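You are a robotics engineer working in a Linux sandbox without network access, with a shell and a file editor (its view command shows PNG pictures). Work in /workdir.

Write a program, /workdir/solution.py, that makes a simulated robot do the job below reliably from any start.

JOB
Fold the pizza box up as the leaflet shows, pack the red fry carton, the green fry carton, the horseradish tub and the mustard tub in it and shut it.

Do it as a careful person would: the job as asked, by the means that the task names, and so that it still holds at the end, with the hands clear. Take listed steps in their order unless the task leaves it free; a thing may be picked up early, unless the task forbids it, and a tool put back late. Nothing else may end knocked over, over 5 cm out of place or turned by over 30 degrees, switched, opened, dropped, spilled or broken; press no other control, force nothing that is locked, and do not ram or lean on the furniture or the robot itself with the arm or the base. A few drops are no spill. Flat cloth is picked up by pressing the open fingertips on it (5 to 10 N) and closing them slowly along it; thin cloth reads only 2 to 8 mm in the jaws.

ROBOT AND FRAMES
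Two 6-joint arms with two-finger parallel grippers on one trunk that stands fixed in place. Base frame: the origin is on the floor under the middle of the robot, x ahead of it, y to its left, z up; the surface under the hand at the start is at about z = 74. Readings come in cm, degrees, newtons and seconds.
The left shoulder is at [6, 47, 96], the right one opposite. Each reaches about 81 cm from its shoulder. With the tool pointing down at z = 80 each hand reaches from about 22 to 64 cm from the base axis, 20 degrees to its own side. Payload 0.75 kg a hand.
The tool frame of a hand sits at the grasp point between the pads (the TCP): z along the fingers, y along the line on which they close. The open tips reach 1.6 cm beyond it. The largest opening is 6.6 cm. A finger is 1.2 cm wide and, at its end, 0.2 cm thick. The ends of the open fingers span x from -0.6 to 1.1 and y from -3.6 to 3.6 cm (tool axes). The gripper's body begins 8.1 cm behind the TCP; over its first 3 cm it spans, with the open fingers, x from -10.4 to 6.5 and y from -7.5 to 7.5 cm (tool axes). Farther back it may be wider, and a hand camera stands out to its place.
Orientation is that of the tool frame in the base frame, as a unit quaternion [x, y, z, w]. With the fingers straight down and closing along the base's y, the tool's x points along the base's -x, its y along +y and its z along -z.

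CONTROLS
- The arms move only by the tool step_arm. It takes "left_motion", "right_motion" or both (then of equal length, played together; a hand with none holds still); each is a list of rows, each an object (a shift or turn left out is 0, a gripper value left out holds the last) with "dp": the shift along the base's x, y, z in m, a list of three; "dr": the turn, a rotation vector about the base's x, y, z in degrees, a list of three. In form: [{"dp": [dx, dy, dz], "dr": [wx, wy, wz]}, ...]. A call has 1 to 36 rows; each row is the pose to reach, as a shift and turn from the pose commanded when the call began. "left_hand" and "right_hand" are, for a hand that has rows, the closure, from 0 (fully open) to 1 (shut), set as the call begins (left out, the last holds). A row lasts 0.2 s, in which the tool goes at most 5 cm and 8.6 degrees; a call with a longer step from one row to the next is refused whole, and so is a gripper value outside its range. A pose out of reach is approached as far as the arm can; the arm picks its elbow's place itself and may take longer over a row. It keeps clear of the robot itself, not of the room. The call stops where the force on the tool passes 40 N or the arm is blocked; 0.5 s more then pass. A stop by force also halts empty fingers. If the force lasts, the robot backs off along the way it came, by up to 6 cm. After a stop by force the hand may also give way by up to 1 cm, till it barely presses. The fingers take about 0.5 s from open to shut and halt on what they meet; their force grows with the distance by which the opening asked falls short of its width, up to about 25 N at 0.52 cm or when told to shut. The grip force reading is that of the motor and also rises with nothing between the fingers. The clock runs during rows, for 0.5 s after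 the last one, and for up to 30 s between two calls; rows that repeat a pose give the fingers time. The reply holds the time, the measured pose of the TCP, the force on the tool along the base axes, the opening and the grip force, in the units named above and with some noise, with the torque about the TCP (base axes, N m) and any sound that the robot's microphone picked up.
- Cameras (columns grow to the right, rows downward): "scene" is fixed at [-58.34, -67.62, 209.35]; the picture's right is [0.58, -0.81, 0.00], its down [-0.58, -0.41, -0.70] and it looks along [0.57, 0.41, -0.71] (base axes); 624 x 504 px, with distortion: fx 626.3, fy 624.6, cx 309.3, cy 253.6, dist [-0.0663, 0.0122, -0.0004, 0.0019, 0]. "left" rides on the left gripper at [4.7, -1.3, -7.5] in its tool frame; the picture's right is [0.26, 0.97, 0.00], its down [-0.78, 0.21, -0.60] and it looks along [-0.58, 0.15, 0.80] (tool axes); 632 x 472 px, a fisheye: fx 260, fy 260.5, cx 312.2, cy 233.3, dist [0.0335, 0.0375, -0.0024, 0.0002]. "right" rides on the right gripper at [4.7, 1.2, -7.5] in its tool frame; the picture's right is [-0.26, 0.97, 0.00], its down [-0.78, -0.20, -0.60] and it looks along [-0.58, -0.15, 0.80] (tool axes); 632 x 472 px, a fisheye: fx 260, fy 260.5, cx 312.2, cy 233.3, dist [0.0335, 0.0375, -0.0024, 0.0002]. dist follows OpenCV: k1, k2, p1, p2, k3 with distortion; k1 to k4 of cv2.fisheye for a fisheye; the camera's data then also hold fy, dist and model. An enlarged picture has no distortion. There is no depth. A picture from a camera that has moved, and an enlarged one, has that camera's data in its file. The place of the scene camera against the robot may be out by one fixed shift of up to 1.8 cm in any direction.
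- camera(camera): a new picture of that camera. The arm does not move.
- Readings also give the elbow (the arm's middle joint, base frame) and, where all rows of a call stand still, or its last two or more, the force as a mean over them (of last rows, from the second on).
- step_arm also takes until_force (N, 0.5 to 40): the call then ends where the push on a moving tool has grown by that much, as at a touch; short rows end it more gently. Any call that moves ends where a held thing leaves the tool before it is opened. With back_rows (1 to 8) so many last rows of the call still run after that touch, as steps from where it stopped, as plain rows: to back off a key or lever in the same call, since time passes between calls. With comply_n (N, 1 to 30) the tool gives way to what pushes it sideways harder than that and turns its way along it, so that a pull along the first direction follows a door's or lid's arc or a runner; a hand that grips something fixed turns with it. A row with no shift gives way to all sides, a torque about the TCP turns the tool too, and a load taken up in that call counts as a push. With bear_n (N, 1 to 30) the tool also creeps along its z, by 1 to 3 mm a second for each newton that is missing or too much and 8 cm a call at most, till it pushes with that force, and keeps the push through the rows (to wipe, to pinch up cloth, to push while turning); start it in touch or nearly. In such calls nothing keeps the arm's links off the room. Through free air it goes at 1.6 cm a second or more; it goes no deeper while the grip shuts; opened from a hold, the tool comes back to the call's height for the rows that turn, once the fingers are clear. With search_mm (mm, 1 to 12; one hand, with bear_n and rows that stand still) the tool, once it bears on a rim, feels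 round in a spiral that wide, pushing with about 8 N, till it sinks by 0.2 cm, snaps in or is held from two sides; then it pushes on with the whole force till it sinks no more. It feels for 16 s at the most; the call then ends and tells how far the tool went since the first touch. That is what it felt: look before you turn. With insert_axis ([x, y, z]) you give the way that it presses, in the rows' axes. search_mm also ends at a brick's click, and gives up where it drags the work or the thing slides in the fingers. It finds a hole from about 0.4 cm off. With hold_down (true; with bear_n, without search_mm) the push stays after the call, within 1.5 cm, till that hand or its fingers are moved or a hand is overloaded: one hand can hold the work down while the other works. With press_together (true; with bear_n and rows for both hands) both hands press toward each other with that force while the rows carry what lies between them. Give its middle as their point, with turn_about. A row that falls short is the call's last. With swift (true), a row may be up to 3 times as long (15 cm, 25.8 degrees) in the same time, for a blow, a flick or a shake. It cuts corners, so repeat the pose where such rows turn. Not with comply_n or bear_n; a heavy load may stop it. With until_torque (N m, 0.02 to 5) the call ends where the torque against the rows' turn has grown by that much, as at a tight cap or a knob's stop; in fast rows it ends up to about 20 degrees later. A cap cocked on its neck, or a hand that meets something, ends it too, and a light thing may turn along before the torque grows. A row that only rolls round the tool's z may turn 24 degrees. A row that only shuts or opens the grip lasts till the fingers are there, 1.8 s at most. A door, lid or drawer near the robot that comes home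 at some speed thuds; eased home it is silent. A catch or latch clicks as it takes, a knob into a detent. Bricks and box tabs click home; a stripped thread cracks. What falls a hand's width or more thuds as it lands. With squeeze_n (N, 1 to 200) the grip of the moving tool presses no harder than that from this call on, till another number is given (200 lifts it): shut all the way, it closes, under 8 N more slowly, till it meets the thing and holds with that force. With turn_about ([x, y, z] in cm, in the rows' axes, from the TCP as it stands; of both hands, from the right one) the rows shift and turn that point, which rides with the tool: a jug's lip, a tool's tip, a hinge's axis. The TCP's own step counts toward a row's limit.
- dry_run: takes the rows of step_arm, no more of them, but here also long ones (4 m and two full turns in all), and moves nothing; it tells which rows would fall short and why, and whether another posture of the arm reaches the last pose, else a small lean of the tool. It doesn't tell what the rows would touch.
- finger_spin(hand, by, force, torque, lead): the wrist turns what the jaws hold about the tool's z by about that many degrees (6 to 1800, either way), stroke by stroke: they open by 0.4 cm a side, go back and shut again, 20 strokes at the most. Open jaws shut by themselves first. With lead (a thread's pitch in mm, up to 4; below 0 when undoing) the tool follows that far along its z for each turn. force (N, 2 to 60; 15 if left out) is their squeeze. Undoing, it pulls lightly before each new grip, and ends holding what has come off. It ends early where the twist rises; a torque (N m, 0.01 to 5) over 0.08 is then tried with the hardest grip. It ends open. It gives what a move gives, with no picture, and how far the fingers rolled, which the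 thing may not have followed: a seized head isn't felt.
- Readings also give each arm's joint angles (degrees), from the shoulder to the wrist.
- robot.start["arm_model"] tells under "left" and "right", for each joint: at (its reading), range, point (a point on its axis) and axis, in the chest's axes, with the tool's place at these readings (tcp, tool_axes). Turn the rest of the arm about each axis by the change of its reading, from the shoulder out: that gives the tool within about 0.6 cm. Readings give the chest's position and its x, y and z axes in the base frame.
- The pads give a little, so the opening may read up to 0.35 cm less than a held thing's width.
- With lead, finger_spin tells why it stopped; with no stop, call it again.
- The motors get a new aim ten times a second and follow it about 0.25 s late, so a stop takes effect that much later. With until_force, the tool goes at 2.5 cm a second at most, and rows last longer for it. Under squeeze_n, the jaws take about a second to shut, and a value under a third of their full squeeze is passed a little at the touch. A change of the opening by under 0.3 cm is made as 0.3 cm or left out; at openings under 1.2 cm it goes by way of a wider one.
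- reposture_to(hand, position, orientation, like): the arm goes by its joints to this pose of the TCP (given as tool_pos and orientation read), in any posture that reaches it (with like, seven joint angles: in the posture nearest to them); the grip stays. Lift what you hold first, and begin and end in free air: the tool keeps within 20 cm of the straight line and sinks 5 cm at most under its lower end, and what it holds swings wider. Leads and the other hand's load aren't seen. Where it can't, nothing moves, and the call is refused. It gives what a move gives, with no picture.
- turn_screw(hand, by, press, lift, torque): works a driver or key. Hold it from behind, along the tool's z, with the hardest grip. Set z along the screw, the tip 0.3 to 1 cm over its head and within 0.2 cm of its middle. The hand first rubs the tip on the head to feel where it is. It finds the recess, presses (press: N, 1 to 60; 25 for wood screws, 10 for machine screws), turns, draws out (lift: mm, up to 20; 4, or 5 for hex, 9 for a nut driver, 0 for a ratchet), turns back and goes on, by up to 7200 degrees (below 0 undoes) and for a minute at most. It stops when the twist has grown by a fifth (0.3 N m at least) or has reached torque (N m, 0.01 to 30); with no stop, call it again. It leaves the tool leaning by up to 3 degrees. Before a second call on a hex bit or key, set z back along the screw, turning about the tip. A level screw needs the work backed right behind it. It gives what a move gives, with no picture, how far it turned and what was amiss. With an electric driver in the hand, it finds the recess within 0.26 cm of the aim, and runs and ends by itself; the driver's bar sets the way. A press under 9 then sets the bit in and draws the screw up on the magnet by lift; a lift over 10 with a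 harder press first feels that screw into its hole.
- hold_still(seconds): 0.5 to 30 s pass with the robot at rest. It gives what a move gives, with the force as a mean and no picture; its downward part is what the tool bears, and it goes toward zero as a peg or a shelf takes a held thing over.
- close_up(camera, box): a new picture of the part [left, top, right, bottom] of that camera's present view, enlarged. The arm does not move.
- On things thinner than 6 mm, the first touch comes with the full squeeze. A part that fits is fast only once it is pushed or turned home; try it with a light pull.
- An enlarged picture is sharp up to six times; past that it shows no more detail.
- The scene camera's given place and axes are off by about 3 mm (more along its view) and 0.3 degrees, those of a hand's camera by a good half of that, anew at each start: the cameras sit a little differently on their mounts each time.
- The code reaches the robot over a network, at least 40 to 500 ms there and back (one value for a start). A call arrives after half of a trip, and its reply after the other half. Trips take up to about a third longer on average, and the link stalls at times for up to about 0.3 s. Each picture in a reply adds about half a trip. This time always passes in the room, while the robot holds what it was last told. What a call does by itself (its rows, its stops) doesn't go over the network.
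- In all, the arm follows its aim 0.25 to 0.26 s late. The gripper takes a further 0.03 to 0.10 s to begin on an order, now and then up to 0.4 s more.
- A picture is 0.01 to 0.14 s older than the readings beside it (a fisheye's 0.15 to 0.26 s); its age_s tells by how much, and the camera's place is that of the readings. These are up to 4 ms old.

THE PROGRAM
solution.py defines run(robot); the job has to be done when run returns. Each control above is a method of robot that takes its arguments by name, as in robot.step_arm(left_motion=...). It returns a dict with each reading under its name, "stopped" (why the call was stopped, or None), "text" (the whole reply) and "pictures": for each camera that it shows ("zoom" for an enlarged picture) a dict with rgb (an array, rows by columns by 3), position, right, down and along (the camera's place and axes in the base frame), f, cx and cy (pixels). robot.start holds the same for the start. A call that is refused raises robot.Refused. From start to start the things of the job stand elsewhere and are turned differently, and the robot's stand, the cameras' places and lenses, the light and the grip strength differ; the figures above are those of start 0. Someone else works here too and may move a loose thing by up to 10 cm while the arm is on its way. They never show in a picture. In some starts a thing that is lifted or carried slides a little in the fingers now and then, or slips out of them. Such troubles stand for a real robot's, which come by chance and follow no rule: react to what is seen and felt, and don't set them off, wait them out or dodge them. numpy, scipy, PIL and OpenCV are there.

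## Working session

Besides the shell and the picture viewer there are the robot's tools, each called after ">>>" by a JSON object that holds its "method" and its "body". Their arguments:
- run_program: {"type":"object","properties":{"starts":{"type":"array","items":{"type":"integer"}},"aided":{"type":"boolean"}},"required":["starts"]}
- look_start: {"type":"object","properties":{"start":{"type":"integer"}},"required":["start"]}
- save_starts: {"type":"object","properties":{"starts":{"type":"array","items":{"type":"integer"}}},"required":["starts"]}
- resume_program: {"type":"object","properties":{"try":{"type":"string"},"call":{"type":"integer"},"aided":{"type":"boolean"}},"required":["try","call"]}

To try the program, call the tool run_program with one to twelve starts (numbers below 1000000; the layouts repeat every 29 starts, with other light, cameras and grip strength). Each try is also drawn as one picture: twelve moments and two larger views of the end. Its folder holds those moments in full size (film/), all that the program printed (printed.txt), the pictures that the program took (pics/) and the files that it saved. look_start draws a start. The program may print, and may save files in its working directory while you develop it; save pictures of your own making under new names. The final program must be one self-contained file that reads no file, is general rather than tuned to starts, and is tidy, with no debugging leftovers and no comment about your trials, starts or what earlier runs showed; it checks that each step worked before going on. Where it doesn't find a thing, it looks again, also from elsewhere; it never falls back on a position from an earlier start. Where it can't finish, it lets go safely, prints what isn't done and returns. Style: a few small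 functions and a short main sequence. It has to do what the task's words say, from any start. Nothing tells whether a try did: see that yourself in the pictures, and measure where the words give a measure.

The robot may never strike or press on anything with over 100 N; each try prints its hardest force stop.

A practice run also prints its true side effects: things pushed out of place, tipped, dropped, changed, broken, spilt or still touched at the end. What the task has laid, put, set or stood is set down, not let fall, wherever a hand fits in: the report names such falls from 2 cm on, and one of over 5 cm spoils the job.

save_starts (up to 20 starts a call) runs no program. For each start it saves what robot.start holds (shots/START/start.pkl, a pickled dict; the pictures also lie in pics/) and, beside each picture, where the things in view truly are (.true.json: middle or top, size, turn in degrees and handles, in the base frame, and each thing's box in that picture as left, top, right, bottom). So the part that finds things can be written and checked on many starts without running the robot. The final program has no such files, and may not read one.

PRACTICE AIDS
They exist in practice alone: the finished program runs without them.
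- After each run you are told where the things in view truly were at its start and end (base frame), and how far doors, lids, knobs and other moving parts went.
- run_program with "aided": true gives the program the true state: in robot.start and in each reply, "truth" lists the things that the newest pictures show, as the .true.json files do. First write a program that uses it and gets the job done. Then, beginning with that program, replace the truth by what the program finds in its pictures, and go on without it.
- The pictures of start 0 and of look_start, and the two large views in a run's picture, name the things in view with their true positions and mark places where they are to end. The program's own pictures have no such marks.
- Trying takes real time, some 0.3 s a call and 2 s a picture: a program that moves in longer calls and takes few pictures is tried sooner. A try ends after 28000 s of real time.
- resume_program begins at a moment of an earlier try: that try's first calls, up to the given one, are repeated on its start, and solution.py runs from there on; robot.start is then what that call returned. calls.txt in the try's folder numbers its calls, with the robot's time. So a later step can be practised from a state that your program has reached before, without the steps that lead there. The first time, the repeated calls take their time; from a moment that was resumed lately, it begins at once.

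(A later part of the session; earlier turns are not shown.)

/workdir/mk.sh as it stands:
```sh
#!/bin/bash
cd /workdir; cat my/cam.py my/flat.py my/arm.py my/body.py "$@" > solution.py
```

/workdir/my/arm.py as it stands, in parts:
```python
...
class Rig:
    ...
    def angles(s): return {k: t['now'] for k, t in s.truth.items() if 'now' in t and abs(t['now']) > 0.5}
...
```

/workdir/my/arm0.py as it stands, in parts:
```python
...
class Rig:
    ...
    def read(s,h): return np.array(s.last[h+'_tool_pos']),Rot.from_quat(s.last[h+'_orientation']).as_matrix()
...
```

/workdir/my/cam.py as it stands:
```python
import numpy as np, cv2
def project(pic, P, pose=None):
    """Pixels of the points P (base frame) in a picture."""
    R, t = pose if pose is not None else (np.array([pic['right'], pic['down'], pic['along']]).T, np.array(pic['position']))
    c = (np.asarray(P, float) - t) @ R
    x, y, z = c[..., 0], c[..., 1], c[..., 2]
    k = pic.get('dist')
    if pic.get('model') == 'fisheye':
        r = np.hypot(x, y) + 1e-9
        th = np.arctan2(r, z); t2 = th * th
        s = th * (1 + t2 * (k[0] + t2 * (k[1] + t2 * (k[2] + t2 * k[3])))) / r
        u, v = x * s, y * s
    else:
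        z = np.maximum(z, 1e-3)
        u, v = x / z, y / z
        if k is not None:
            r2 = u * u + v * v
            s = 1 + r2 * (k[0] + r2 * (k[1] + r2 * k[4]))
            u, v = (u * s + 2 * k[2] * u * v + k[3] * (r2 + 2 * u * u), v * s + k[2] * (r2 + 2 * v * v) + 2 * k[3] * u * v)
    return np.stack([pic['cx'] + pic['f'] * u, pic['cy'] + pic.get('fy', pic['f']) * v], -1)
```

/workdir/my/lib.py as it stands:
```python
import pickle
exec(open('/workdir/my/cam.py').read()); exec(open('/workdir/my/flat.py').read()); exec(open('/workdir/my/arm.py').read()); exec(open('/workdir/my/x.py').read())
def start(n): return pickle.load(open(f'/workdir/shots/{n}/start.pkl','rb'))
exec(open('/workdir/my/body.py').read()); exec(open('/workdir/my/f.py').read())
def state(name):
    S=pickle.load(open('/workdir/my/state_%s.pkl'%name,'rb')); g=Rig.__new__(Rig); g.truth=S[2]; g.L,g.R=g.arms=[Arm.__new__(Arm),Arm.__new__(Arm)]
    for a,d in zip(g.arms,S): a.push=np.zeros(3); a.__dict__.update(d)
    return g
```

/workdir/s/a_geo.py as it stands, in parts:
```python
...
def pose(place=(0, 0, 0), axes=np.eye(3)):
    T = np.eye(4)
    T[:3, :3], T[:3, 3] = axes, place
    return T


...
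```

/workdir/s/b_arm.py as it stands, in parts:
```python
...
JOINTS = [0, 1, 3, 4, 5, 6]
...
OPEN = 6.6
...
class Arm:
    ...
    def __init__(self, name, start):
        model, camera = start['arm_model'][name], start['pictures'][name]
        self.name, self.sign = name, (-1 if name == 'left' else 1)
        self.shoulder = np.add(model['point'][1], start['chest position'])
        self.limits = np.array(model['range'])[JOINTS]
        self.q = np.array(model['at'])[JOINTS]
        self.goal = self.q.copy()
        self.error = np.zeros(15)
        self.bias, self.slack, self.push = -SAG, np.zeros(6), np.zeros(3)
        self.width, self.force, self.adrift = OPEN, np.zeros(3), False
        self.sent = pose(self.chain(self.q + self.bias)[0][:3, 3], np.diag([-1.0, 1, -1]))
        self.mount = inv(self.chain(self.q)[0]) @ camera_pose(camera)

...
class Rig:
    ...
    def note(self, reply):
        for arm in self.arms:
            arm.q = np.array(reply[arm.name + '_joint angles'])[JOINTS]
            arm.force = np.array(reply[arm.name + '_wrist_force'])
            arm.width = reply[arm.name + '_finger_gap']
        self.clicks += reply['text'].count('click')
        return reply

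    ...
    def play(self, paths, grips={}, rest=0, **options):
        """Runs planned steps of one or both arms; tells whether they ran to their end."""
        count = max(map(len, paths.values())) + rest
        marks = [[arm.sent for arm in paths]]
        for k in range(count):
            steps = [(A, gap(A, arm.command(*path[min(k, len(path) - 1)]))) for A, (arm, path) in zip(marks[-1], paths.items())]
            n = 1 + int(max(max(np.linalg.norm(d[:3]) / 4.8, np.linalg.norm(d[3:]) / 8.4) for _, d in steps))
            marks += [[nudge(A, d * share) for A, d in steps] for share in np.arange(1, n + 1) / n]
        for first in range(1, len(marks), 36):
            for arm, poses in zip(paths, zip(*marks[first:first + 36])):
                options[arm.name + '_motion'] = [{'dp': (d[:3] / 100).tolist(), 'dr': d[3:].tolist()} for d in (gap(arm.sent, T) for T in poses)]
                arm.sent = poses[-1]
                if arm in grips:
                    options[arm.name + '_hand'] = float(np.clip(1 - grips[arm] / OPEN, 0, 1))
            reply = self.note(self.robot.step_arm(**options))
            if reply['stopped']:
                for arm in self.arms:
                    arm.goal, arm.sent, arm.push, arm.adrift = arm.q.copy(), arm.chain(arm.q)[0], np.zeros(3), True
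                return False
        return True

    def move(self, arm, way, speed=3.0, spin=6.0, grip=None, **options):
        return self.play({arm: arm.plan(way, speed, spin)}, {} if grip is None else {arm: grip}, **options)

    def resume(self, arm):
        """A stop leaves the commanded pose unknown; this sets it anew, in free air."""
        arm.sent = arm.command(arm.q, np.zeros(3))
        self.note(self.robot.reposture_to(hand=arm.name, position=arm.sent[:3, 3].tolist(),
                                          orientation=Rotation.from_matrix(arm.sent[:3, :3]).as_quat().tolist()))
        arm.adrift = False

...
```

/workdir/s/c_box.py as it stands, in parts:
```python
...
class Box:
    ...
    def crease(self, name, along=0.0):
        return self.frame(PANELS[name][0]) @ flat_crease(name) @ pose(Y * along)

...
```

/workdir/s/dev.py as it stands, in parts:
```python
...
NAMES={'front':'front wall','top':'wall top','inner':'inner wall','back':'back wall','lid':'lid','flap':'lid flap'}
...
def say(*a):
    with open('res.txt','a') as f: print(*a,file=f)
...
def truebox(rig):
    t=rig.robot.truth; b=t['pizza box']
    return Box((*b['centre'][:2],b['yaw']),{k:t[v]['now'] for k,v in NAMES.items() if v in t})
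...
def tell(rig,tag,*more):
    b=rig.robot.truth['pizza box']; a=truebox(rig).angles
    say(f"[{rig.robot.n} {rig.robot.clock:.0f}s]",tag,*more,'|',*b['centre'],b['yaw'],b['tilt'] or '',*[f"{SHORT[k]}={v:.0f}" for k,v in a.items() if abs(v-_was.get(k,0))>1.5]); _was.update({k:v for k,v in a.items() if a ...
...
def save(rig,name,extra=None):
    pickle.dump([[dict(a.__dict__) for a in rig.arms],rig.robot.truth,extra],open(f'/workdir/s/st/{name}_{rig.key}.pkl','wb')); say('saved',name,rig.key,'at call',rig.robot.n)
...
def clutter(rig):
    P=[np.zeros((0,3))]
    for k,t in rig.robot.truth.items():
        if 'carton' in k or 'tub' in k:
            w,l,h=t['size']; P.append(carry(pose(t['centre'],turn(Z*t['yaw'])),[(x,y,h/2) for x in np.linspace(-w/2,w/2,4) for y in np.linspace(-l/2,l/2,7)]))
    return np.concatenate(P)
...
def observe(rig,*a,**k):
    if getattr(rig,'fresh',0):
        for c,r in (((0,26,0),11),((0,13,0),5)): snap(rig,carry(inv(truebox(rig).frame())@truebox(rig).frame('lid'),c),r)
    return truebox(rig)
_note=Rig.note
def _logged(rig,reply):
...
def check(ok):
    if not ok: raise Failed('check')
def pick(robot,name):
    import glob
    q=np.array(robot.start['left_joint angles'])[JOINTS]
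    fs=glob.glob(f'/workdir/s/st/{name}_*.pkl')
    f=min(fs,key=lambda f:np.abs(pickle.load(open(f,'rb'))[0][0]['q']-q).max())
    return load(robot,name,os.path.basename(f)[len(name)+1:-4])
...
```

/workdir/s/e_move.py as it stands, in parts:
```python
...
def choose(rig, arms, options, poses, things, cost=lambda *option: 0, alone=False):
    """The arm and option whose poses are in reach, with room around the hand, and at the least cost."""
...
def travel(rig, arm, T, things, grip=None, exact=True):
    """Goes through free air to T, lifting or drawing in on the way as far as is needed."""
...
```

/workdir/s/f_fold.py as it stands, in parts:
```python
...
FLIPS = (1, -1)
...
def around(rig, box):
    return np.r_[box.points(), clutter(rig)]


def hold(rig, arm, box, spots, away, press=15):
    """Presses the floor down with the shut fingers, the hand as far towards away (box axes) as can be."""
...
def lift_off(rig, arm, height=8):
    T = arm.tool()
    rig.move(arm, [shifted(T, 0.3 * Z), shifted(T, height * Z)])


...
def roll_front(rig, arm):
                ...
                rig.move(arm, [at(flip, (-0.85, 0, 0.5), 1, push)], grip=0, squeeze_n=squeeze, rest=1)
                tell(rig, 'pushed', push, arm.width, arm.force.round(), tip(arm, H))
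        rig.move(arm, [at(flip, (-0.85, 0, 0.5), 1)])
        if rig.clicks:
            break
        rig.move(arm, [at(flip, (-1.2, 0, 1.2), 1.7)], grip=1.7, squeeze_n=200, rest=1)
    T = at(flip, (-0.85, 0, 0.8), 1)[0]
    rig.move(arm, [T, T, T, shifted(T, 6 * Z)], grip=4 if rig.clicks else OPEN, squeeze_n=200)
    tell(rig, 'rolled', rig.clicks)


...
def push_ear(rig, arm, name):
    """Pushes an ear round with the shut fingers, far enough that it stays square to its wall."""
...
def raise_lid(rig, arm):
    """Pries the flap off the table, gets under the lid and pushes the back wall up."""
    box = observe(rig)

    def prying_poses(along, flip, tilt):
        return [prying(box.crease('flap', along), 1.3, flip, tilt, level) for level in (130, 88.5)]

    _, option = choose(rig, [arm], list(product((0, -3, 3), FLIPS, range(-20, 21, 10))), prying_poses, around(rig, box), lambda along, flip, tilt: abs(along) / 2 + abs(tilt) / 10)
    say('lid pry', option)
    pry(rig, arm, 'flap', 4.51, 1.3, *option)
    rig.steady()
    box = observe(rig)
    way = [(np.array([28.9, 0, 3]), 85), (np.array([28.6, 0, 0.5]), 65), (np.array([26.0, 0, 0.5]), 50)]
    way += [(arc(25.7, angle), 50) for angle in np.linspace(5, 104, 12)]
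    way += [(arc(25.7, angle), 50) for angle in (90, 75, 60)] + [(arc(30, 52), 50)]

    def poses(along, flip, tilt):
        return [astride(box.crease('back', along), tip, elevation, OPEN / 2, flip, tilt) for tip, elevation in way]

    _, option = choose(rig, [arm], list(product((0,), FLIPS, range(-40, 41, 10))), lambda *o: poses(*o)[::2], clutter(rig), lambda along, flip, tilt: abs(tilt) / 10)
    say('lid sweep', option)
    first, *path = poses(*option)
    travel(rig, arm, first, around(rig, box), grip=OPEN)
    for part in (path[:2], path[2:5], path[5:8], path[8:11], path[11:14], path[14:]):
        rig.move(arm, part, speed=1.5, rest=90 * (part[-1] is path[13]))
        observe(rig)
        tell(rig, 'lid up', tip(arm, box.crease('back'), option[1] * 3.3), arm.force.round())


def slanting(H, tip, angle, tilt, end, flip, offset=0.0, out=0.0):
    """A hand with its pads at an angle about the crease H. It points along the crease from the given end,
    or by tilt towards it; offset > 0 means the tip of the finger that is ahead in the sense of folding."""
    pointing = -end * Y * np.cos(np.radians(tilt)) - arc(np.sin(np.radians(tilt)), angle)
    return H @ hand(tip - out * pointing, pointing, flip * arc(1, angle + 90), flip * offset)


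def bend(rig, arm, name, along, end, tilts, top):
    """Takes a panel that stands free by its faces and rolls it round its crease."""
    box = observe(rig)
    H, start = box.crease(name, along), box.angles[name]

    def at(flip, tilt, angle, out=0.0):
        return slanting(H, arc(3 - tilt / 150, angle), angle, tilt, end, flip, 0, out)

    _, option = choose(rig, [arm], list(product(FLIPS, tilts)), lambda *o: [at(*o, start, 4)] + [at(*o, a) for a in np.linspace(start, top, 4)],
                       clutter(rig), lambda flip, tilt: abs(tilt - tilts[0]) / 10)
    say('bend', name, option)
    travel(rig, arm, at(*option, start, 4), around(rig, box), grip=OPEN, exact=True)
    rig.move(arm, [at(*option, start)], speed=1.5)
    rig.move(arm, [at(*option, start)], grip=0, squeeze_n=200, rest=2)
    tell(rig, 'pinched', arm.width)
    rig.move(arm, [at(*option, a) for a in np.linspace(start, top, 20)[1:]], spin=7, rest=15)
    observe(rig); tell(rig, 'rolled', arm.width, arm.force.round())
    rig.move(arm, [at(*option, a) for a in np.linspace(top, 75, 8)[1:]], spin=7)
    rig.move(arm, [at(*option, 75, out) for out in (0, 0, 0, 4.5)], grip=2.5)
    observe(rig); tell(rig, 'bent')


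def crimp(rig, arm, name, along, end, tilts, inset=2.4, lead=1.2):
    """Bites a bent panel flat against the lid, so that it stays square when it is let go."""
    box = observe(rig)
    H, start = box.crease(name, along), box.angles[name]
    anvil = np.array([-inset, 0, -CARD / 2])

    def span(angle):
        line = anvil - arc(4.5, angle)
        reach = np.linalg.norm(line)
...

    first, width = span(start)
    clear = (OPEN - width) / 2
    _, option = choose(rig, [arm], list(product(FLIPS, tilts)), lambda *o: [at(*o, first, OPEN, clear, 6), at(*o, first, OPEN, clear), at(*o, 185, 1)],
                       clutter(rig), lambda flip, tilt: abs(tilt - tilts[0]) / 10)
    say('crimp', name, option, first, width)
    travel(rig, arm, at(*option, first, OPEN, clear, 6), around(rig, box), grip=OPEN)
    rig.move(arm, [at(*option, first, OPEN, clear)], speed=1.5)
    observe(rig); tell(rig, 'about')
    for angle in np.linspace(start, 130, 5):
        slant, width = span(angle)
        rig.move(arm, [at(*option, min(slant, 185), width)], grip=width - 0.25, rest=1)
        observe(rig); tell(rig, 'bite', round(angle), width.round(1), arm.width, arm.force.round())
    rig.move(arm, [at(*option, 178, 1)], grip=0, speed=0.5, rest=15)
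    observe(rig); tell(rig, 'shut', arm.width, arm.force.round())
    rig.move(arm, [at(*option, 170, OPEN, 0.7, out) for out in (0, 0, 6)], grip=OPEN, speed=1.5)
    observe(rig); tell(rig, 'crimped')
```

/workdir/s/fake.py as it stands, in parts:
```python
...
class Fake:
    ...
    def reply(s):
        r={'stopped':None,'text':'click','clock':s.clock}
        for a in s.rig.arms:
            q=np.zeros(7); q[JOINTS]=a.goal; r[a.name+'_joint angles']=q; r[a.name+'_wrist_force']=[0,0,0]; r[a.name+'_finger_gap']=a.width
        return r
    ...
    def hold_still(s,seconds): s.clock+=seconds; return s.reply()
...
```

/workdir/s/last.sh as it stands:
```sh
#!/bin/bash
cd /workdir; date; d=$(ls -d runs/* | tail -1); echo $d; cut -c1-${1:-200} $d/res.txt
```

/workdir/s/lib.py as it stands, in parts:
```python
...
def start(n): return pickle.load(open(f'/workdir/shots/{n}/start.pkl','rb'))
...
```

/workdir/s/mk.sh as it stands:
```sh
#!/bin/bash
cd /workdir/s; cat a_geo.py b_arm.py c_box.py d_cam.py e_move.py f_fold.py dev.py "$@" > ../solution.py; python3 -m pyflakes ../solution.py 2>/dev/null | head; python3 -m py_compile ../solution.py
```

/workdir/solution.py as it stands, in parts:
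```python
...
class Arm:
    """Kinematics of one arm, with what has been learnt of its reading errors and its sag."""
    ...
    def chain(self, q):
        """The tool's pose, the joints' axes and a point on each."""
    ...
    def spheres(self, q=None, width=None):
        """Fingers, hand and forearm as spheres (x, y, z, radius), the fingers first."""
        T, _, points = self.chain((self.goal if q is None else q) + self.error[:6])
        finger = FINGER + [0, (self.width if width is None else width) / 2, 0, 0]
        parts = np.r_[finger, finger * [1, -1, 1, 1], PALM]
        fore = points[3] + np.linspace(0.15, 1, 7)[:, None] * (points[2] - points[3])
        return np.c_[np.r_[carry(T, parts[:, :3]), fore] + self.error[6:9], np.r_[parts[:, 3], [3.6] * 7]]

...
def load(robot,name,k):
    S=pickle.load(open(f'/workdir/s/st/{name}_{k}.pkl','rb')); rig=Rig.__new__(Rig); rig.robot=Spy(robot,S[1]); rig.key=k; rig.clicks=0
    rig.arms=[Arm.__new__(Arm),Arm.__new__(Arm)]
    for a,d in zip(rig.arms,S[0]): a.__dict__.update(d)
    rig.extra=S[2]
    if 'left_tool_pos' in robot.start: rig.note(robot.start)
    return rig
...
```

```bash
cd /workdir/s; cat lib.py; cat > t.py <<'E'
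import pickle,glob,re
exec(open('/workdir/solution.py').read())
st=pickle.load(open('/workdir/shots/10/start.pkl','rb')); R=Arm('right',st)
q0,o=pickle.load(open(sorted(glob.glob('/workdir/runs/*/probe.pkl'))[-1],'rb'))
print(q0)
J=[(q,t) for q,t in o if 'at its end' in t]
for q,t in J[:14]: print(q.round(),re.findall(r'joint (\d)',t),re.findall(r'short: row ([\d, ]+)',t),re.findall(r'short by ([\d.]+)',t))
def feat(q):
    S=R.spheres(q); H=S[:-7]; T,_,P=R.chain(q)
    # platform box x<a, z<b
    return T[:3,3],P[3],(np.hypot(H[:,0]-6,H[:,1]+47)-H[:,3]).min(),[np.hypot(np.maximum(H[:,0]-17.5,0),np.maximum(H[:,2]-83,0))-H[:,3]][0].min(),(np.hypot(H[:,0]-8,H[:,1])-H[:,3]).min()
bad=[(q,t) for q,t in o if "robot's body" in t and re.search(r'short: row [\d, ]*8',t)]
good=[q for q,t in o if t.startswith('every')]
print(len(bad))
F=np.array([feat(q)[2:] for q,t in bad]); G=np.array([feat(q)[2:] for q in good])
for i in np.argsort(-F[:,1])[:22]: print(*[np.round(x,1) for x in feat(bad[i][0])],bad[i][0].round(),re.findall(r'short by ([\d.]+)',bad[i][1]))
print('good'); print(np.sort(G[:,0])[:15],np.sort(G[:,1])[:25],np.sort(G[:,2])[:15])
E
python3 t.py
```

```text
import pickle,time,json,glob
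for f in ('a_geo','b_arm','c_box','d_cam','e_move'): exec(open(f'/workdir/s/{f}.py').read())
np.set_printoptions(precision=2,suppress=True,linewidth=200)
def start(n): return pickle.load(open(f'/workdir/shots/{n}/start.pkl','rb'))
def things(n):
    T={}
    for f in glob.glob(f'/workdir/shots/{n}/pics/*.true.json'):
        for t in json.load(open(f))['things']: T[t['name']]=t
    return T
[51.3 14.1 84.2  0.1 82.7 51. ]
[ 56.  11. 145. -74.  31. -81.] ['6'] ['8 '] ['0.9']
[  79.   38.  132. -121.   84.  -43.] ['4'] ['7, 8 '] ['1.2']
[  33.    5.  113.   -9.   57. -165.] ['6'] ['8 '] ['0.2']
[  73.   16.  108.  -28.   75. -104.] ['6'] ['8 '] ['0.4']
[ 63.  31. 139. -93.  63. -71.] ['6'] ['7, 8 '] ['0.9']
[  60.   40.   40.   -4.  107. -132.] ['6'] ['8 '] ['0.3']
[  54.   10.   94.  -13.   79. -158.] ['6'] ['7, 8 '] ['0.2']
[  48.    6.  121.  -10.   42. -157.] ['6'] ['7, 8 '] ['0.2']
[  91.   34.  151.  -70.   68. -149.] ['6'] ['5, 6, 7, 8 '] ['1.4']
[  74.   61.   35.   -5.  114. -128.] ['6'] ['8 '] ['0.6']
[  57.    5.  101.  -11.   60. -131.] ['6'] ['8 '] ['0.2']
[  61.   27.   93.  -13.   89. -153.] ['6'] ['7, 8 '] ['0.4']
[  63.   43.  158. -120.   78.  -49.] ['4'] ['7, 8 '] ['0.7']
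[  92.   33.  115. -106.   46. -159.] ['6'] ['5, 6, 7, 8 '] ['1.1']
66
[ 17.8 -37.3  95.7] [  8.4 -54.  101.2] 1.7 4.3 34.7 [-71. -34. 174.  47. 102.  35.] ['1.7']
[ 17.9 -40.5  92.1] [ -0.4 -32.6  93.2] 3.2 2.9 28.1 [114.  16. 161. -43.  89. 141.] ['3.3']
[ 16.7 -36.3  86.5] [ 12.5 -32.  105.5] 7.7 1.6 23.1 [ 67. -22. 155. -20.  55. -36.] ['0.5']
[19.8  5.  80.7] [33.  -4.9 92.1] 45.8 -0.1 11.7 [ 57.  49.  79.  64.  66. -14.] ['0.4']
[ 22.5 -39.7  81.8] [ 18.6 -37.9 101.3] 9.0 -0.2 35.1 [ 36. -12. 160. -24.  29. 155.] ['0.6']
[ 22.5 -16.4  79.3] [ 22.1 -10.   98.2] 29.7 -0.4 7.9 [ 67.  28. 108. -10.  62. -50.] ['1.0']
[ 26.6 -26.1  85.2] [ 10.  -31.   95.3] 12.9 -0.5 18.6 [  76.    9.  160. -114.   54.   91.] ['0.4']
[20.  -6.8 81.1] [ 29.4 -22.5  89.1] 27.8 -0.6 10.3 [ 46.  36. 122.  95.  62.  58.] ['1.2']
[ 18.5 -13.3  82.5] [21.3  2.3 94.8] 33.6 -0.6 5.3 [ 73.  49.  74.  -6. 109. -13.] ['2.3']
[24.   6.3 79. ] [21.   6.5 98.7] 49.3 -0.6 9.0 [74. 53. 58. -9. 68.  4.] ['0.7']
[19.5  8.5 84.1] [ 11.2   3.6 101.6] 47.2 -0.8 1.2 [ 84.  40.  76. -31.  49.  29.] ['1.8']
[21.1 -4.9 83.6] [ 19.1 -20.   96.5] 26.4 -0.8 9.5 [  64.   18.  132.  142.   23. -168.] ['1.5']
[18.1  4.3 78.5] [26.7  7.7 96.2] 47.4 -0.8 8.8 [69. 64. 41. 20. 94. 65.] ['2.1']
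[ 18.5 -29.9  84. ] [ 19.4 -42.2  99.7] 10.6 -0.8 27.8 [ 20. -10. 163.  71.  39. -42.] ['1.1']
[ 17.3 -21.5  82.4] [  9.6 -15.5  99.9] 21.4 -1.0 11.9 [ 84.  15. 127. -29.  58. -95.] ['2.5']
[ 21.5 -42.1  80.1] [ 18.6 -32.2  97.3] 9.2 -1.1 30.3 [ 50.   5. 154. -37.  46. 136.] ['2.7']
[19.9 -0.3 79.1] [12.8 -2.3 97.7] 38.9 -1.1 -1.1 [ 81.  35.  95. -29.  44. -82.] ['3.8']
[ 18.9 -16.4  80.2] [ 15.7 -18.6  99.8] 25.5 -1.1 10.7 [ 71.  13. 131. -14.  28.   3.] ['1.3']
[ 18.1 -17.6  79.1] [ 16.1 -14.9  98.8] 21.8 -1.1 13.1 [ 73.  19. 123. -12.  44. 168.] ['2.9']
[19.7 -6.4 78.1] [25.8  6.  92.6] 40.2 -1.1 6.5 [ 69.  62.  53.   4. 109. -33.] ['3.5']
[ 16.8 -16.9  83. ] [  3.9 -14.8  98.1] 24.9 -1.1 3.9 [ 94.  18. 127. -49.  58.  37.] ['2.1']
[ 19.6 -14.8  79.5] [ 17.  -10.9  98.9] 28.2 -1.1 4.6 [ 73.  24. 114. -13.  52. -57.] ['1.2']
good
[1.15 5.62 6.24 6.36 7.76 8.05 8.31 8.41 8.44 8.81 8.94 9.04 9.24 9.42 9.7 ] [-0.67 -0.58  0.11  0.2   0.21  0.22  0.64  0.87  1.    1.06  1.11  1.27  1.27  1.33  1.38  1.38  1.6   1.69  1.71  1.74  1.77  1.87  1.95  1.98  2.  ] [-1.96 -1.69 -1.24 -1.14 -1.07 -0.82 -0.27 -0.02 -0.01  0.    0.04  0.06  0.2   0.47  1.27]
```

```bash
cd /workdir/s; python3 - <<'E'
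s=open('b_arm.py').read()
s=s.replace("""        self.limits = np.array(model['range'])[JOINTS]
""","""        self.limits = np.array(model['range'])[JOINTS]
        self.limits[2, 1] = 157
""")
s=s.replace("""                return False
        return True

    def move""","""                return False
            for arm in paths:
                if f'{arm.name} hand out of reach' in reply['text']:
                    self.resume(arm)
                    return False
        return True

    def move""")
open('b_arm.py','w').write(s)
s=open('dev.py').read()
s=s.replace('''c),r)
    return truebox''','''c),r)
        rig.note(rig.robot.hold_still(seconds=0.5))
    return truebox''')
open('dev.py','w').write(s)
E
grep -n "def observe" -A6 dev.py
cat > x2.py <<'E'
def main(robot):
    rig=pick(robot,'r'); L,R=rig.arms
    lift_off(rig,R,8); travel(rig,R,pose((32,-25,92),np.diag([-1.,1,-1])),around(rig,observe(rig)),exact=False)
    def held(x=None):
        if x is not None or L.adrift or not L.push.any():
            if x is None: lift_off(rig,L,2)
            hold(rig,L,observe(rig),[(0,-2),(0,-3)],-Y); tell(rig,'held')
    rig.steady=held; held(0)
    for s in (1,-1): held(); push_ear(rig,R,('back ear',s))
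    save(rig,'b')
    raise_lid(rig,R); rig.fresh=1; save(rig,'l')
    for s in (1,-1):
        held(); bend(rig,R,('wing',s),4.6*s,s,(20,10,30,0),128); save(rig,'w%d'%s); check(truebox(rig).angles['wing',s]>40)
        held(); crimp(rig,R,('wing',s),4.4*s,s,(35,25,15,5,0))
    save(rig,'w')
    held(); bend(rig,R,'flap',0,-1,(90,80,70,100,110),120); save(rig,'fb')
    held(); crimp(rig,R,'flap',0,-1,(90,80,70,100,110))
    observe(rig); tell(rig,'end'); save(rig,'p')
E
python3 - <<'E'
s=open('/workdir/s/f_fold.py').read()
a=s.index("    for part in (path[:2], path[2:5]"); b=s.index("def slanting")
s=s[:a]+'''    rig.move(arm, path[:14], speed=1.5)
    rig.note(rig.robot.hold_still(seconds=10))
    rig.move(arm, path[14:])
    tell(rig, 'lid up')


'''+s[b:]
s=s.replace("observe(rig); tell(rig, 'bite'","tell(rig, 'bite'").replace("observe(rig); tell(rig, 'about')","tell(rig, 'about')").replace("observe(rig); tell(rig, 'rolled'","tell(rig, 'rolled'").replace("observe(rig); tell(rig, 'shut'","tell(rig, 'shut'")
open('/workdir/s/f_fold.py','w').write(s)
E
./mk.sh x2.py
```

```text
72:def observe(rig,*a,**k):
73-    if getattr(rig,'fresh',0):
74-        for c,r in (((0,26,0),11),((0,13,0),5)): snap(rig,carry(inv(truebox(rig).frame())@truebox(rig).frame('lid'),c),r)
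75-        rig.note(rig.robot.hold_still(seconds=0.5))
76-    return truebox(rig)
77-_note=Rig.note
78-def _logged(rig,reply):
```

>>> {"method": "resume_program", "body": {"try": "054_start10", "call": 131, "aided": true}}

```text
start 10: the program ran to its end; ended at 411 s after 39 calls; force stops 0; side effects: fry box is still touched; fry box inner is still touched; picture: runs/063_start10/film.png
truly, at the start (base frame, cm): pizza box middle [39.8, 7.1, 74.1], turned 174.0 degrees; red fry carton middle [46.9, -33.6, 75.2], turned -67.0 degrees; pizza box inside top [39.8, 7.0, 74.3], turned 174.0 degrees; green fry carton middle [64.3, -25.5, 75.2], turned -145.0 degrees; horseradish tub middle [37.9, 39.4, 75.3], turned 161.0 degrees; mustard tub middle [61.9, 28.0, 75.3], turned 138.0 degrees; pizza box lid middle [37.2, -16.9, 74.1], turned to 0.0 degrees (shut 90.0, open 0.0); pizza box right lid wing middle [26.4, -16.0, 74.1], turned to 0.0 degrees (shut 90.0, open 0.0); pizza box back wall middle [38.4, -5.1, 74.1], turned to -0.0 degrees (shut 90.0, open 0.0); pizza box right back ear middle [26.7, -3.8, 74.1], turned to 0.0 degrees (shut 90.0, open 0.0); pizza box right front ear middle [29.4, 20.6, 74.1], turned to -0.0 degrees (shut 90.0, open 0.0); pizza box lid flap middle [35.9, -28.1, 74.1], turned to 0.0 degrees (shut 90.0, open 0.0); pizza box right side middle [28.0, 8.4, 74.1], turned to -0.0 degrees (shut 90.0, open 0.0); pizza box left lid wing middle [47.8, -18.4, 74.1], turned to 0.0 degrees (shut 90.0, open 0.0); pizza box front wall middle [41.1, 19.4, 74.1], turned to -0.0 degrees (shut 90.0, open 0.0); pizza box wall top middle [41.5, 22.3, 74.1], turned to -0.0 degrees (shut 90.0, open 0.0)
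truly, at the end (base frame, cm): pizza box middle [37.5, 14.1, 74.1], turned 179.0 degrees; red fry carton middle [46.9, -33.6, 75.2], turned -67.0 degrees; pizza box inside top [37.5, 13.9, 74.3], turned 179.0 degrees; green fry carton middle [64.3, -25.5, 75.2], turned -145.0 degrees; horseradish tub middle [37.9, 39.4, 75.3], turned 161.0 degrees; mustard tub middle [61.9, 28.0, 75.3], turned 138.0 degrees; pizza box inner wall middle [37.6, 23.0, 76.9], turned to 97.9 degrees (shut 90.0, open 0.0); pizza box front wall middle [37.6, 23.8, 76.8], turned to 89.6 degrees (shut 90.0, open 0.0); pizza box wall top middle [37.6, 23.4, 79.5], turned to 81.2 degrees (shut 90.0, open 0.0); pizza box left front ear middle [43.8, 23.3, 76.9], turned to 89.6 degrees (shut 90.0, open 0.0); pizza box left side middle [46.7, 14.0, 76.8], turned to 88.8 degrees (shut 90.0, open 0.0); pizza box right front ear middle [31.4, 23.5, 76.8], turned to 89.6 degrees (shut 90.0, open 0.0); pizza box right side middle [28.3, 14.2, 76.8], turned to 90.6 degrees (shut 90.0, open 0.0); pizza box lid flap middle [37.1, -16.4, 89.1], turned to 23.9 degrees (shut 90.0, open 0.0); pizza box left back ear middle [43.6, 4.8, 76.9], turned to 93.0 degrees (shut 90.0, open 0.0); pizza box right back ear middle [31.1, 5.3, 76.8], turned to 100.2 degrees (shut 90.0, open 0.0)
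truly, parts that move: pizza box lid turns from 90 (shut) to 0 (open) degrees: 0 at the start, -0.2 to 0 on the way, -0 at the end; pizza box right lid wing turns from 90 (shut) to 0 (open) degrees: 0 at the start, 0 to 0 on the way, 0 at the end; pizza box back wall turns from 90 (shut) to 0 (open) degrees: -0 at the start, -0 to 90.6 on the way, 90.6 at the end; pizza box right back ear turns from 90 (shut) to 0 (open) degrees: 0 at the start, -54.3 to 172 on the way, 100.2 at the end; pizza box right front ear turns from 90 (shut) to 0 (open) degrees: -0 at the start, -54.4 to 149.5 on the way, 89.6 at the end; pizza box lid flap turns from 90 (shut) to 0 (open) degrees: 0 at the start, 0 to 52.5 on the way, 23.9 at the end; pizza box right side turns from 90 (shut) to 0 (open) degrees: -0 at the start, -0 to 153.5 on the way, 90.6 at the end; pizza box left lid wing turns from 90 (shut) to 0 (open) degrees: 0 at the start, 0 to 0 on the way, 0 at the end
```

```bash
/workdir/s/last.sh
```

```text
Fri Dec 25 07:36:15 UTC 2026
runs/063_start10
hold ((0, -3), 240, 15, 1)
[6 329s] held | 37.4 14.0 74.1 180.0  front=90 top=81 inner=98 S+=91 FE+=90 BE+=-29 S-=89 FE-=90 BE-=-11
ear (270, 10, -1)
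[12 345s] ear top | 37.4 14.0 74.1 179.0  BE+=172
[13 348s] ear in | 37.4 14.0 74.1 179.0  BE+=100
ear (240, 30, -1)
[18 361s] ear top | 37.4 14.0 74.1 179.0  BE-=161
[19 364s] ear in | 37.4 14.0 74.1 179.0  BE-=93
saved b 40_7 at call 19
lid pry (0, -1, 0)
[24 374s] taken 5.68 | 37.4 14.0 74.1 179.0 
[25 377s] rocked 5.52 [ -8. -19.  30.] | 37.4 14.0 74.1 179.0  flap=26
[26 379s] rocked 5.15 [ -7. -17.  25.] | 37.4 14.0 74.1 179.0  flap=52
[28 383s] let go | 37.4 14.1 74.1 179.0  flap=23
lid sweep (0, -1, -10)
[35 410s] lid up | 37.5 14.1 74.1 179.0  back=91
saved l 40_7 at call 35
ERROR Failed('no posture reaches the work') [('main', 881), ('bend', 730), ('choose', 382)]
```

```bash
cd /workdir/s; cat >> dev.py <<'E'
def guess(rig,**k):
    for n,v in k.items(): rig.robot.truth[NAMES[n]]['now']=v
E
python3 - <<'E'
s=open('/workdir/s/dev.py').read()
s=s.replace("for c,r in (((0,26,0),11),((0,13,0),5)):","for c,r in (((0,22,0),12),):")
open('/workdir/s/dev.py','w').write(s)
E
cat > x2.py <<'E'
def main(robot):
    rig=pick(robot,'l'); L,R=rig.arms
    def held(x=None):
        if x is not None or L.adrift or not L.push.any():
            if x is None: lift_off(rig,L,2)
            hold(rig,L,observe(rig),[(0,-2),(0,-3)],-Y); tell(rig,'held')
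    rig.steady=held; rig.fresh=1; guess(rig,back=34,lid=-1)
    for s in (1,-1):
        held(); bend(rig,R,('wing',s),4.6*s,s,(20,10,30,0),128); save(rig,'w%d'%s); check(truebox(rig).angles['wing',s]>40)
        held(); crimp(rig,R,('wing',s),4.4*s,s,(35,25,15,5,0))
    save(rig,'w')
    held(); bend(rig,R,'flap',0,-1,(90,80,70,100,110),120); save(rig,'fb')
    held(); crimp(rig,R,'flap',0,-1,(90,80,70,100,110))
    observe(rig); tell(rig,'end'); save(rig,'p')
E
./mk.sh x2.py; tail -5 ../runs/063_start10/calls.txt
```

```text
166 409.8 s step_arm
167 409.9 s camera
168 410.1 s close_up
169 410.2 s close_up
170 411.4 s hold_still
```

>>> {"method": "resume_program", "body": {"try": "063_start10", "call": 166, "aided": true}}

```text
start 10: the program ran to its end; ended at 512 s after 57 calls; force stops 0; side effects: fry box is still touched; fry box inner is still touched; picture: runs/064_start10/film.png
truly, at the start (base frame, cm): pizza box middle [39.8, 7.1, 74.1], turned 174.0 degrees; red fry carton middle [46.9, -33.6, 75.2], turned -67.0 degrees; pizza box inside top [39.8, 7.0, 74.3], turned 174.0 degrees; green fry carton middle [64.3, -25.5, 75.2], turned -145.0 degrees; horseradish tub middle [37.9, 39.4, 75.3], turned 161.0 degrees; mustard tub middle [61.9, 28.0, 75.3], turned 138.0 degrees; pizza box lid middle [37.2, -16.9, 74.1], turned to 0.0 degrees (shut 90.0, open 0.0); pizza box right lid wing middle [26.4, -16.0, 74.1], turned to 0.0 degrees (shut 90.0, open 0.0); pizza box back wall middle [38.4, -5.1, 74.1], turned to -0.0 degrees (shut 90.0, open 0.0); pizza box right back ear middle [26.7, -3.8, 74.1], turned to 0.0 degrees (shut 90.0, open 0.0); pizza box right front ear middle [29.4, 20.6, 74.1], turned to -0.0 degrees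 (shut 90.0, open 0.0); pizza box lid flap middle [35.9, -28.1, 74.1], turned to 0.0 degrees (shut 90.0, open 0.0); pizza box right side middle [28.0, 8.4, 74.1], turned to -0.0 degrees (shut 90.0, open 0.0); pizza box left lid wing middle [47.8, -18.4, 74.1], turned to 0.0 degrees (shut 90.0, open 0.0); pizza box front wall middle [41.1, 19.4, 74.1], turned to -0.0 degrees (shut 90.0, open 0.0); pizza box wall top middle [41.5, 22.3, 74.1], turned to -0.0 degrees (shut 90.0, open 0.0)
truly, at the end (base frame, cm): pizza box middle [37.8, 14.4, 74.1], turned -178.0 degrees; red fry carton middle [46.9, -33.6, 75.2], turned -67.0 degrees; pizza box inside top [37.8, 14.2, 74.3], turned -178.0 degrees; green fry carton middle [64.3, -25.5, 75.2], turned -145.0 degrees; horseradish tub middle [37.9, 39.4, 75.3], turned 161.0 degrees; mustard tub middle [61.9, 28.0, 75.3], turned 138.0 degrees; pizza box inner wall middle [37.5, 23.3, 76.9], turned to 97.8 degrees (shut 90.0, open 0.0); pizza box front wall middle [37.4, 24.1, 76.8], turned to 89.6 degrees (shut 90.0, open 0.0); pizza box wall top middle [37.5, 23.7, 79.5], turned to 81.3 degrees (shut 90.0, open 0.0); pizza box left side middle [47.0, 14.7, 76.8], turned to 88.8 degrees (shut 90.0, open 0.0); pizza box right side middle [28.6, 14.1, 76.8], turned to 90.5 degrees (shut 90.0, open 0.0); pizza box left lid wing middle [48.1, -8.1, 81.0], turned to 64.1 degrees (shut 90.0, open 0.0); pizza box left back ear middle [44.3, 5.4, 76.9], turned to 92.8 degrees (shut 90.0, open 0.0); pizza box right back ear middle [31.8, 5.4, 76.8], turned to 100.1 degrees (shut 90.0, open 0.0); pizza box lid flap middle [38.8, -19.2, 83.7], turned to 2.7 degrees (shut 90.0, open 0.0); pizza box back wall middle [38.1, 2.2, 74.9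], turned to 15.5 degrees (shut 90.0, open 0.0)
truly, parts that move: pizza box lid turns from 90 (shut) to 0 (open) degrees: 0 at the start, -6.4 to 28.5 on the way, 9.7 at the end; pizza box right lid wing turns from 90 (shut) to 0 (open) degrees: 0 at the start, 0 to 125.6 on the way, 70.3 at the end; pizza box back wall turns from 90 (shut) to 0 (open) degrees: -0 at the start, -0 to 90.6 on the way, 15.5 at the end; pizza box right back ear turns from 90 (shut) to 0 (open) degrees: 0 at the start, -29 to 172 on the way, 100.1 at the end; pizza box right front ear turns from 90 (shut) to 0 (open) degrees: -0 at the start, -0 to 89.6 on the way, 89.6 at the end; pizza box lid flap turns from 90 (shut) to 0 (open) degrees: 0 at the start, -13.8 to 52.5 on the way, 2.7 at the end; pizza box right side turns from 90 (shut) to 0 (open) degrees: -0 at the start, -0 to 90.7 on the way, 90.5 at the end; pizza box left lid wing turns from 90 (shut) to 0 (open) degrees: 0 at the start, -1.2 to 123.3 on the way, 64.1 at the end
```

```bash
/workdir/s/last.sh
```

```text
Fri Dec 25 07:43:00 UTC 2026
runs/064_start10
bend ('wing', 1) (1, 10)
[8 419s] pinched 0.17 | 37.5 14.1 74.1 179.0  front=90 top=81 inner=98 back=34 lid=-3 flap=24 S+=91 FE+=90 BE+=100 S-=89 FE-=90 BE-=93
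[9 427s] rolled 0.22 [-4. -1. -1.] | 37.4 14.0 74.1 179.0  lid=-6 flap=-14 W+=126
[13 433s] bent | 37.4 14.0 74.1 179.0  lid=-4 flap=3 W+=70
saved w1 40_7 at call 13
crimp ('wing', 1) (-1, 25) 149.96162095025014 5.749531325977948
[19 444s] about | 37.4 14.0 74.1 179.0 
[20 446s] bite 70 5.7 5.71 [-4. -6.  7.] | 37.4 14.0 74.1 179.0 
[21 448s] bite 85 5.3 5.15 [ 1. -1. -8.] | 37.5 14.0 74.1 179.0  lid=-1 W+=86
[22 450s] bite 100 4.7 4.56 [ 0. -1. -4.] | 37.5 14.0 74.1 179.0  W+=101
[23 451s] bite 115 4.1 4.23 [ 2.  2. -8.] | 37.5 14.0 74.1 179.0  W+=111
[24 452s] bite 130 3.4 4.2 [3. 7. 2.] | 37.4 14.0 74.1 179.0 
[25 457s] shut 4.37 [1. 7. 3.] | 37.4 14.0 74.1 179.0  lid=8 W+=105
[28 460s] crimped | 37.4 14.0 74.1 179.0  W+=70
bend ('wing', -1) (1, 20)
[35 472s] pinched 0.0 | 37.6 14.3 74.1 -179.0 
[36 479s] rolled 0.0 [ 6. -1.  3.] | 37.8 14.4 74.1 -178.0  lid=28 W-=123
[40 486s] bent | 37.7 14.4 74.1 -178.0  lid=9 W-=69
saved w-1 40_7 at call 40
crimp ('wing', -1) (-1, 35) 148.88704425457536 5.791463762234313
[46 496s] about | 37.7 14.4 74.1 -178.0  W-=67
[47 498s] bite 69 5.8 5.49 [ 5.  2. -4.] | 37.8 14.4 74.1 -178.0  W-=64
[48 499s] bite 84 5.3 5.01 [-13.  -7.   2.] | 37.8 14.4 74.1 -178.0 
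[49 501s] bite 99 4.7 4.51 [-9. -5.  1.] | 37.8 14.4 74.1 -178.0 
[50 502s] bite 115 4.1 3.81 [-1. -2. -3.] | 37.8 14.4 74.1 -178.0 
[51 503s] bite 130 3.4 3.19 [14.  8. -4.] | 37.8 14.4 74.1 -178.0 
[52 507s] shut 0.0 [ 8.  5. -3.] | 37.8 14.4 74.1 -178.0 
[55 510s] crimped | 37.8 14.4 74.1 -178.0 
saved w 40_7 at call 55
ERROR Failed('no posture reaches the work') [('main', 882), ('bend', 730), ('choose', 382)]
```

```bash
cd /workdir/s; python3 - <<'E'
s=open('f_fold.py').read()
a=s.index("def crimp")
s=s[:a]+'''def crimp(rig, arm, name, along, end, tilts):
    """Bites a bent panel flat against the lid, so that it stays square when it is let go."""
    box = observe(rig)
    H = box.crease(name, along)

    def at(flip, tilt, angle, width, inset, lift=0.5, out=0.0):
        return slanting(H, np.array([-inset, 0, lift]), angle, -tilt, end, flip, width / 2, out)

    _, option = choose(rig, [arm], list(product(FLIPS, tilts)), lambda *o: [at(*o, 138, 4.9, 1, -1.5, 6), at(*o, 138, 4.9, 1), at(*o, 165, 1, 2.6)],
                       clutter(rig), lambda flip, tilt: abs(tilt - tilts[0]) / 10)
    say('crimp', name, option)
    travel(rig, arm, at(*option, 138, 4.9, 0.6, -1.5, 6), around(rig, box), grip=4.9)
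    rig.move(arm, [at(*option, 138, 4.9, 0.6, -1.5), at(*option, 138, 4.9, 0.8)], speed=1.5)
    tell(rig, 'about')
    for angle, width, inset in ((146, 4.6, 1.5), (154, 4.2, 2.2), (160, 3.7, 2.8)):
        rig.move(arm, [at(*option, angle, width, inset)], grip=width, rest=1)
        tell(rig, 'bite', arm.width, arm.force.round())
    rig.move(arm, [at(*option, 168, 1, 3)], grip=0, speed=0.4, rest=15)
    tell(rig, 'shut', arm.width, arm.force.round())
    rig.move(arm, [at(*option, 160, OPEN, 2.5, -0.8, out) for out in (0, 0, 6)], grip=OPEN, speed=1.5)
    observe(rig); tell(rig, 'crimped')
'''
open('f_fold.py','w').write(s)
E
cat > x2.py <<'E'
def main(robot):
    rig=pick(robot,'w1'); L,R=rig.arms
    def held(x=None):
        if x is not None or L.adrift or not L.push.any():
            if x is None: lift_off(rig,L,2)
            hold(rig,L,observe(rig),[(0,-2),(0,-3)],-Y); tell(rig,'held')
    rig.steady=held; rig.fresh=1
    for s in (1,-1):
        if s<0: held(); bend(rig,R,('wing',s),4.6*s,s,(20,10,30,0),128); save(rig,'w%d'%s); check(truebox(rig).angles['wing',s]>40)
        held(); crimp(rig,R,('wing',s),4.4*s,s,(35,25,15,5,0)); check(truebox(rig).angles['wing',s]>80)
    save(rig,'w')
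    held(); bend(rig,R,'flap',0,-1,(90,75,60,45,105,120,135),120); save(rig,'fb')
    held(); crimp(rig,R,'flap',0,-1,(90,80,70,100,110,120,60))
    observe(rig); tell(rig,'end'); save(rig,'p')
E
./mk.sh x2.py; sed -n 177,181p ../runs/064_start10/calls.txt
```

```text
177 431.9 s step_arm
178 432.1 s close_up
179 433.2 s hold_still
180 433.3 s close_up
181 434.4 s hold_still
```

>>> {"method": "resume_program", "body": {"try": "064_start10", "call": 179, "aided": true}}

```text
start 10: the program ran to its end; ended at 504 s after 40 calls; force stops 0; side effects: fry box is still touched; fry box inner is still touched; picture: runs/065_start10/film.png
truly, at the start (base frame, cm): pizza box middle [39.8, 7.1, 74.1], turned 174.0 degrees; red fry carton middle [46.9, -33.6, 75.2], turned -67.0 degrees; pizza box inside top [39.8, 7.0, 74.3], turned 174.0 degrees; green fry carton middle [64.3, -25.5, 75.2], turned -145.0 degrees; horseradish tub middle [37.9, 39.4, 75.3], turned 161.0 degrees; mustard tub middle [61.9, 28.0, 75.3], turned 138.0 degrees; pizza box lid middle [37.2, -16.9, 74.1], turned to 0.0 degrees (shut 90.0, open 0.0); pizza box right lid wing middle [26.4, -16.0, 74.1], turned to 0.0 degrees (shut 90.0, open 0.0); pizza box back wall middle [38.4, -5.1, 74.1], turned to -0.0 degrees (shut 90.0, open 0.0); pizza box right back ear middle [26.7, -3.8, 74.1], turned to 0.0 degrees (shut 90.0, open 0.0); pizza box right front ear middle [29.4, 20.6, 74.1], turned to -0.0 degrees (shut 90.0, open 0.0); pizza box lid flap middle [35.9, -28.1, 74.1], turned to 0.0 degrees (shut 90.0, open 0.0); pizza box right side middle [28.0, 8.4, 74.1], turned to -0.0 degrees (shut 90.0, open 0.0); pizza box left lid wing middle [47.8, -18.4, 74.1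], turned to 0.0 degrees (shut 90.0, open 0.0); pizza box front wall middle [41.1, 19.4, 74.1], turned to -0.0 degrees (shut 90.0, open 0.0); pizza box wall top middle [41.5, 22.3, 74.1], turned to -0.0 degrees (shut 90.0, open 0.0)
truly, at the end (base frame, cm): pizza box middle [37.5, 14.1, 74.1], turned 179.0 degrees; red fry carton middle [46.9, -33.6, 75.2], turned -67.0 degrees; pizza box inside top [37.5, 13.9, 74.3], turned 179.0 degrees; green fry carton middle [64.3, -25.5, 75.2], turned -145.0 degrees; horseradish tub middle [37.9, 39.4, 75.3], turned 161.0 degrees; mustard tub middle [61.9, 28.0, 75.3], turned 138.0 degrees; pizza box inner wall middle [37.6, 23.0, 76.9], turned to 97.8 degrees (shut 90.0, open 0.0); pizza box front wall middle [37.6, 23.7, 76.8], turned to 89.6 degrees (shut 90.0, open 0.0); pizza box wall top middle [37.6, 23.4, 79.5], turned to 81.3 degrees (shut 90.0, open 0.0); pizza box left side middle [46.7, 14.0, 76.8], turned to 88.8 degrees (shut 90.0, open 0.0); pizza box right side middle [28.3, 14.2, 76.8], turned to 90.5 degrees (shut 90.0, open 0.0); pizza box left lid wing middle [46.6, -6.4, 84.6], turned to 70.4 degrees (shut 90.0, open 0.0); pizza box lid flap middle [37.1, -16.3, 89.5], turned to -2.9 degrees (shut 90.0, open 0.0); pizza box left back ear middle [43.6, 4.8, 76.9], turned to 92.9 degrees (shut 90.0, open 0.0); pizza box right back ear middle [31.1, 5.3, 76.8], turned to 100.1 degrees (shut 90.0, open 0.0); pizza box back wall middle [37.3, 2.3, 75.8], turned to 37.2 degrees (shut 90.0, open 0.0)
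truly, parts that move: pizza box lid turns from 90 (shut) to 0 (open) degrees: 0 at the start, -6.4 to 0 on the way, -0.5 at the end; pizza box right lid wing turns from 90 (shut) to 0 (open) degrees: 0 at the start, 0 to 172 on the way, 98.9 at the end; pizza box back wall turns from 90 (shut) to 0 (open) degrees: -0 at the start, -0 to 37.2 on the way, 37.2 at the end; pizza box right back ear turns from 90 (shut) to 0 (open) degrees: 0 at the start, 0 to 100.2 on the way, 100.1 at the end; pizza box right front ear turns from 90 (shut) to 0 (open) degrees: -0 at the start, -0 to -0 on the way, -0 at the end; pizza box lid flap turns from 90 (shut) to 0 (open) degrees: 0 at the start, -13.8 to 23.9 on the way, -2.9 at the end; pizza box right side turns from 90 (shut) to 0 (open) degrees: -0 at the start, -0 to 90.6 on the way, 90.5 at the end; pizza box left lid wing turns from 90 (shut) to 0 (open) degrees: 0 at the start, 0 to 125.9 on the way, 70.4 at the end
```

```bash
/workdir/s/last.sh
```

```text
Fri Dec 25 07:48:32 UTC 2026
runs/065_start10
crimp ('wing', 1) (-1, 15)
[7 444s] about | 37.4 14.0 74.1 179.0  front=90 top=81 inner=98 back=35 lid=-2 flap=3 S+=91 W+=70 FE+=90 BE+=100 S-=89 FE-=90 BE-=93
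[8 445s] bite 4.59 [-4. -0. -5.] | 37.4 14.0 74.1 179.0 
[9 447s] bite 4.2 [-4. -2. -5.] | 37.5 14.0 74.1 179.0  W+=91
[10 448s] bite 3.72 [-4. -1. -6.] | 37.5 14.0 74.1 179.0  W+=108
[11 452s] shut 0.45 [-6. -4.  4.] | 37.7 14.1 74.1 -179.0  lid=-6 W+=172
[14 456s] crimped | 37.7 14.1 74.1 -179.0  back=37 W+=99
bend ('wing', -1) (1, 20)
[22 467s] pinched 0.17 | 37.7 14.2 74.1 -179.0  lid=-3
[23 475s] rolled 0.2 [ 8.  4. -5.] | 37.7 14.2 74.1 -179.0  lid=-5 flap=-10 W-=126
[27 481s] bent | 37.7 14.1 74.1 -179.0  flap=-4 W-=70
saved w-1 40_7 at call 27
crimp ('wing', -1) (-1, 25)
[33 493s] about | 37.7 14.2 74.1 -179.0  lid=-2
[34 494s] bite 4.59 [12.  4. -7.] | 37.6 14.2 74.1 -179.0  W-=76
[35 495s] bite 4.2 [11.  3. -5.] | 37.6 14.1 74.1 -180.0  lid=-0 W-=70
[36 496s] bite 3.7 [12.  4. -5.] | 37.6 14.1 74.1 -180.0 
[37 501s] shut 0.0 [ 8.  2. -3.] | 37.5 14.1 74.1 179.0 
[40 504s] crimped | 37.5 14.1 74.1 179.0 
ERROR Failed('check') [('main', 871), ('check', 849)]
```

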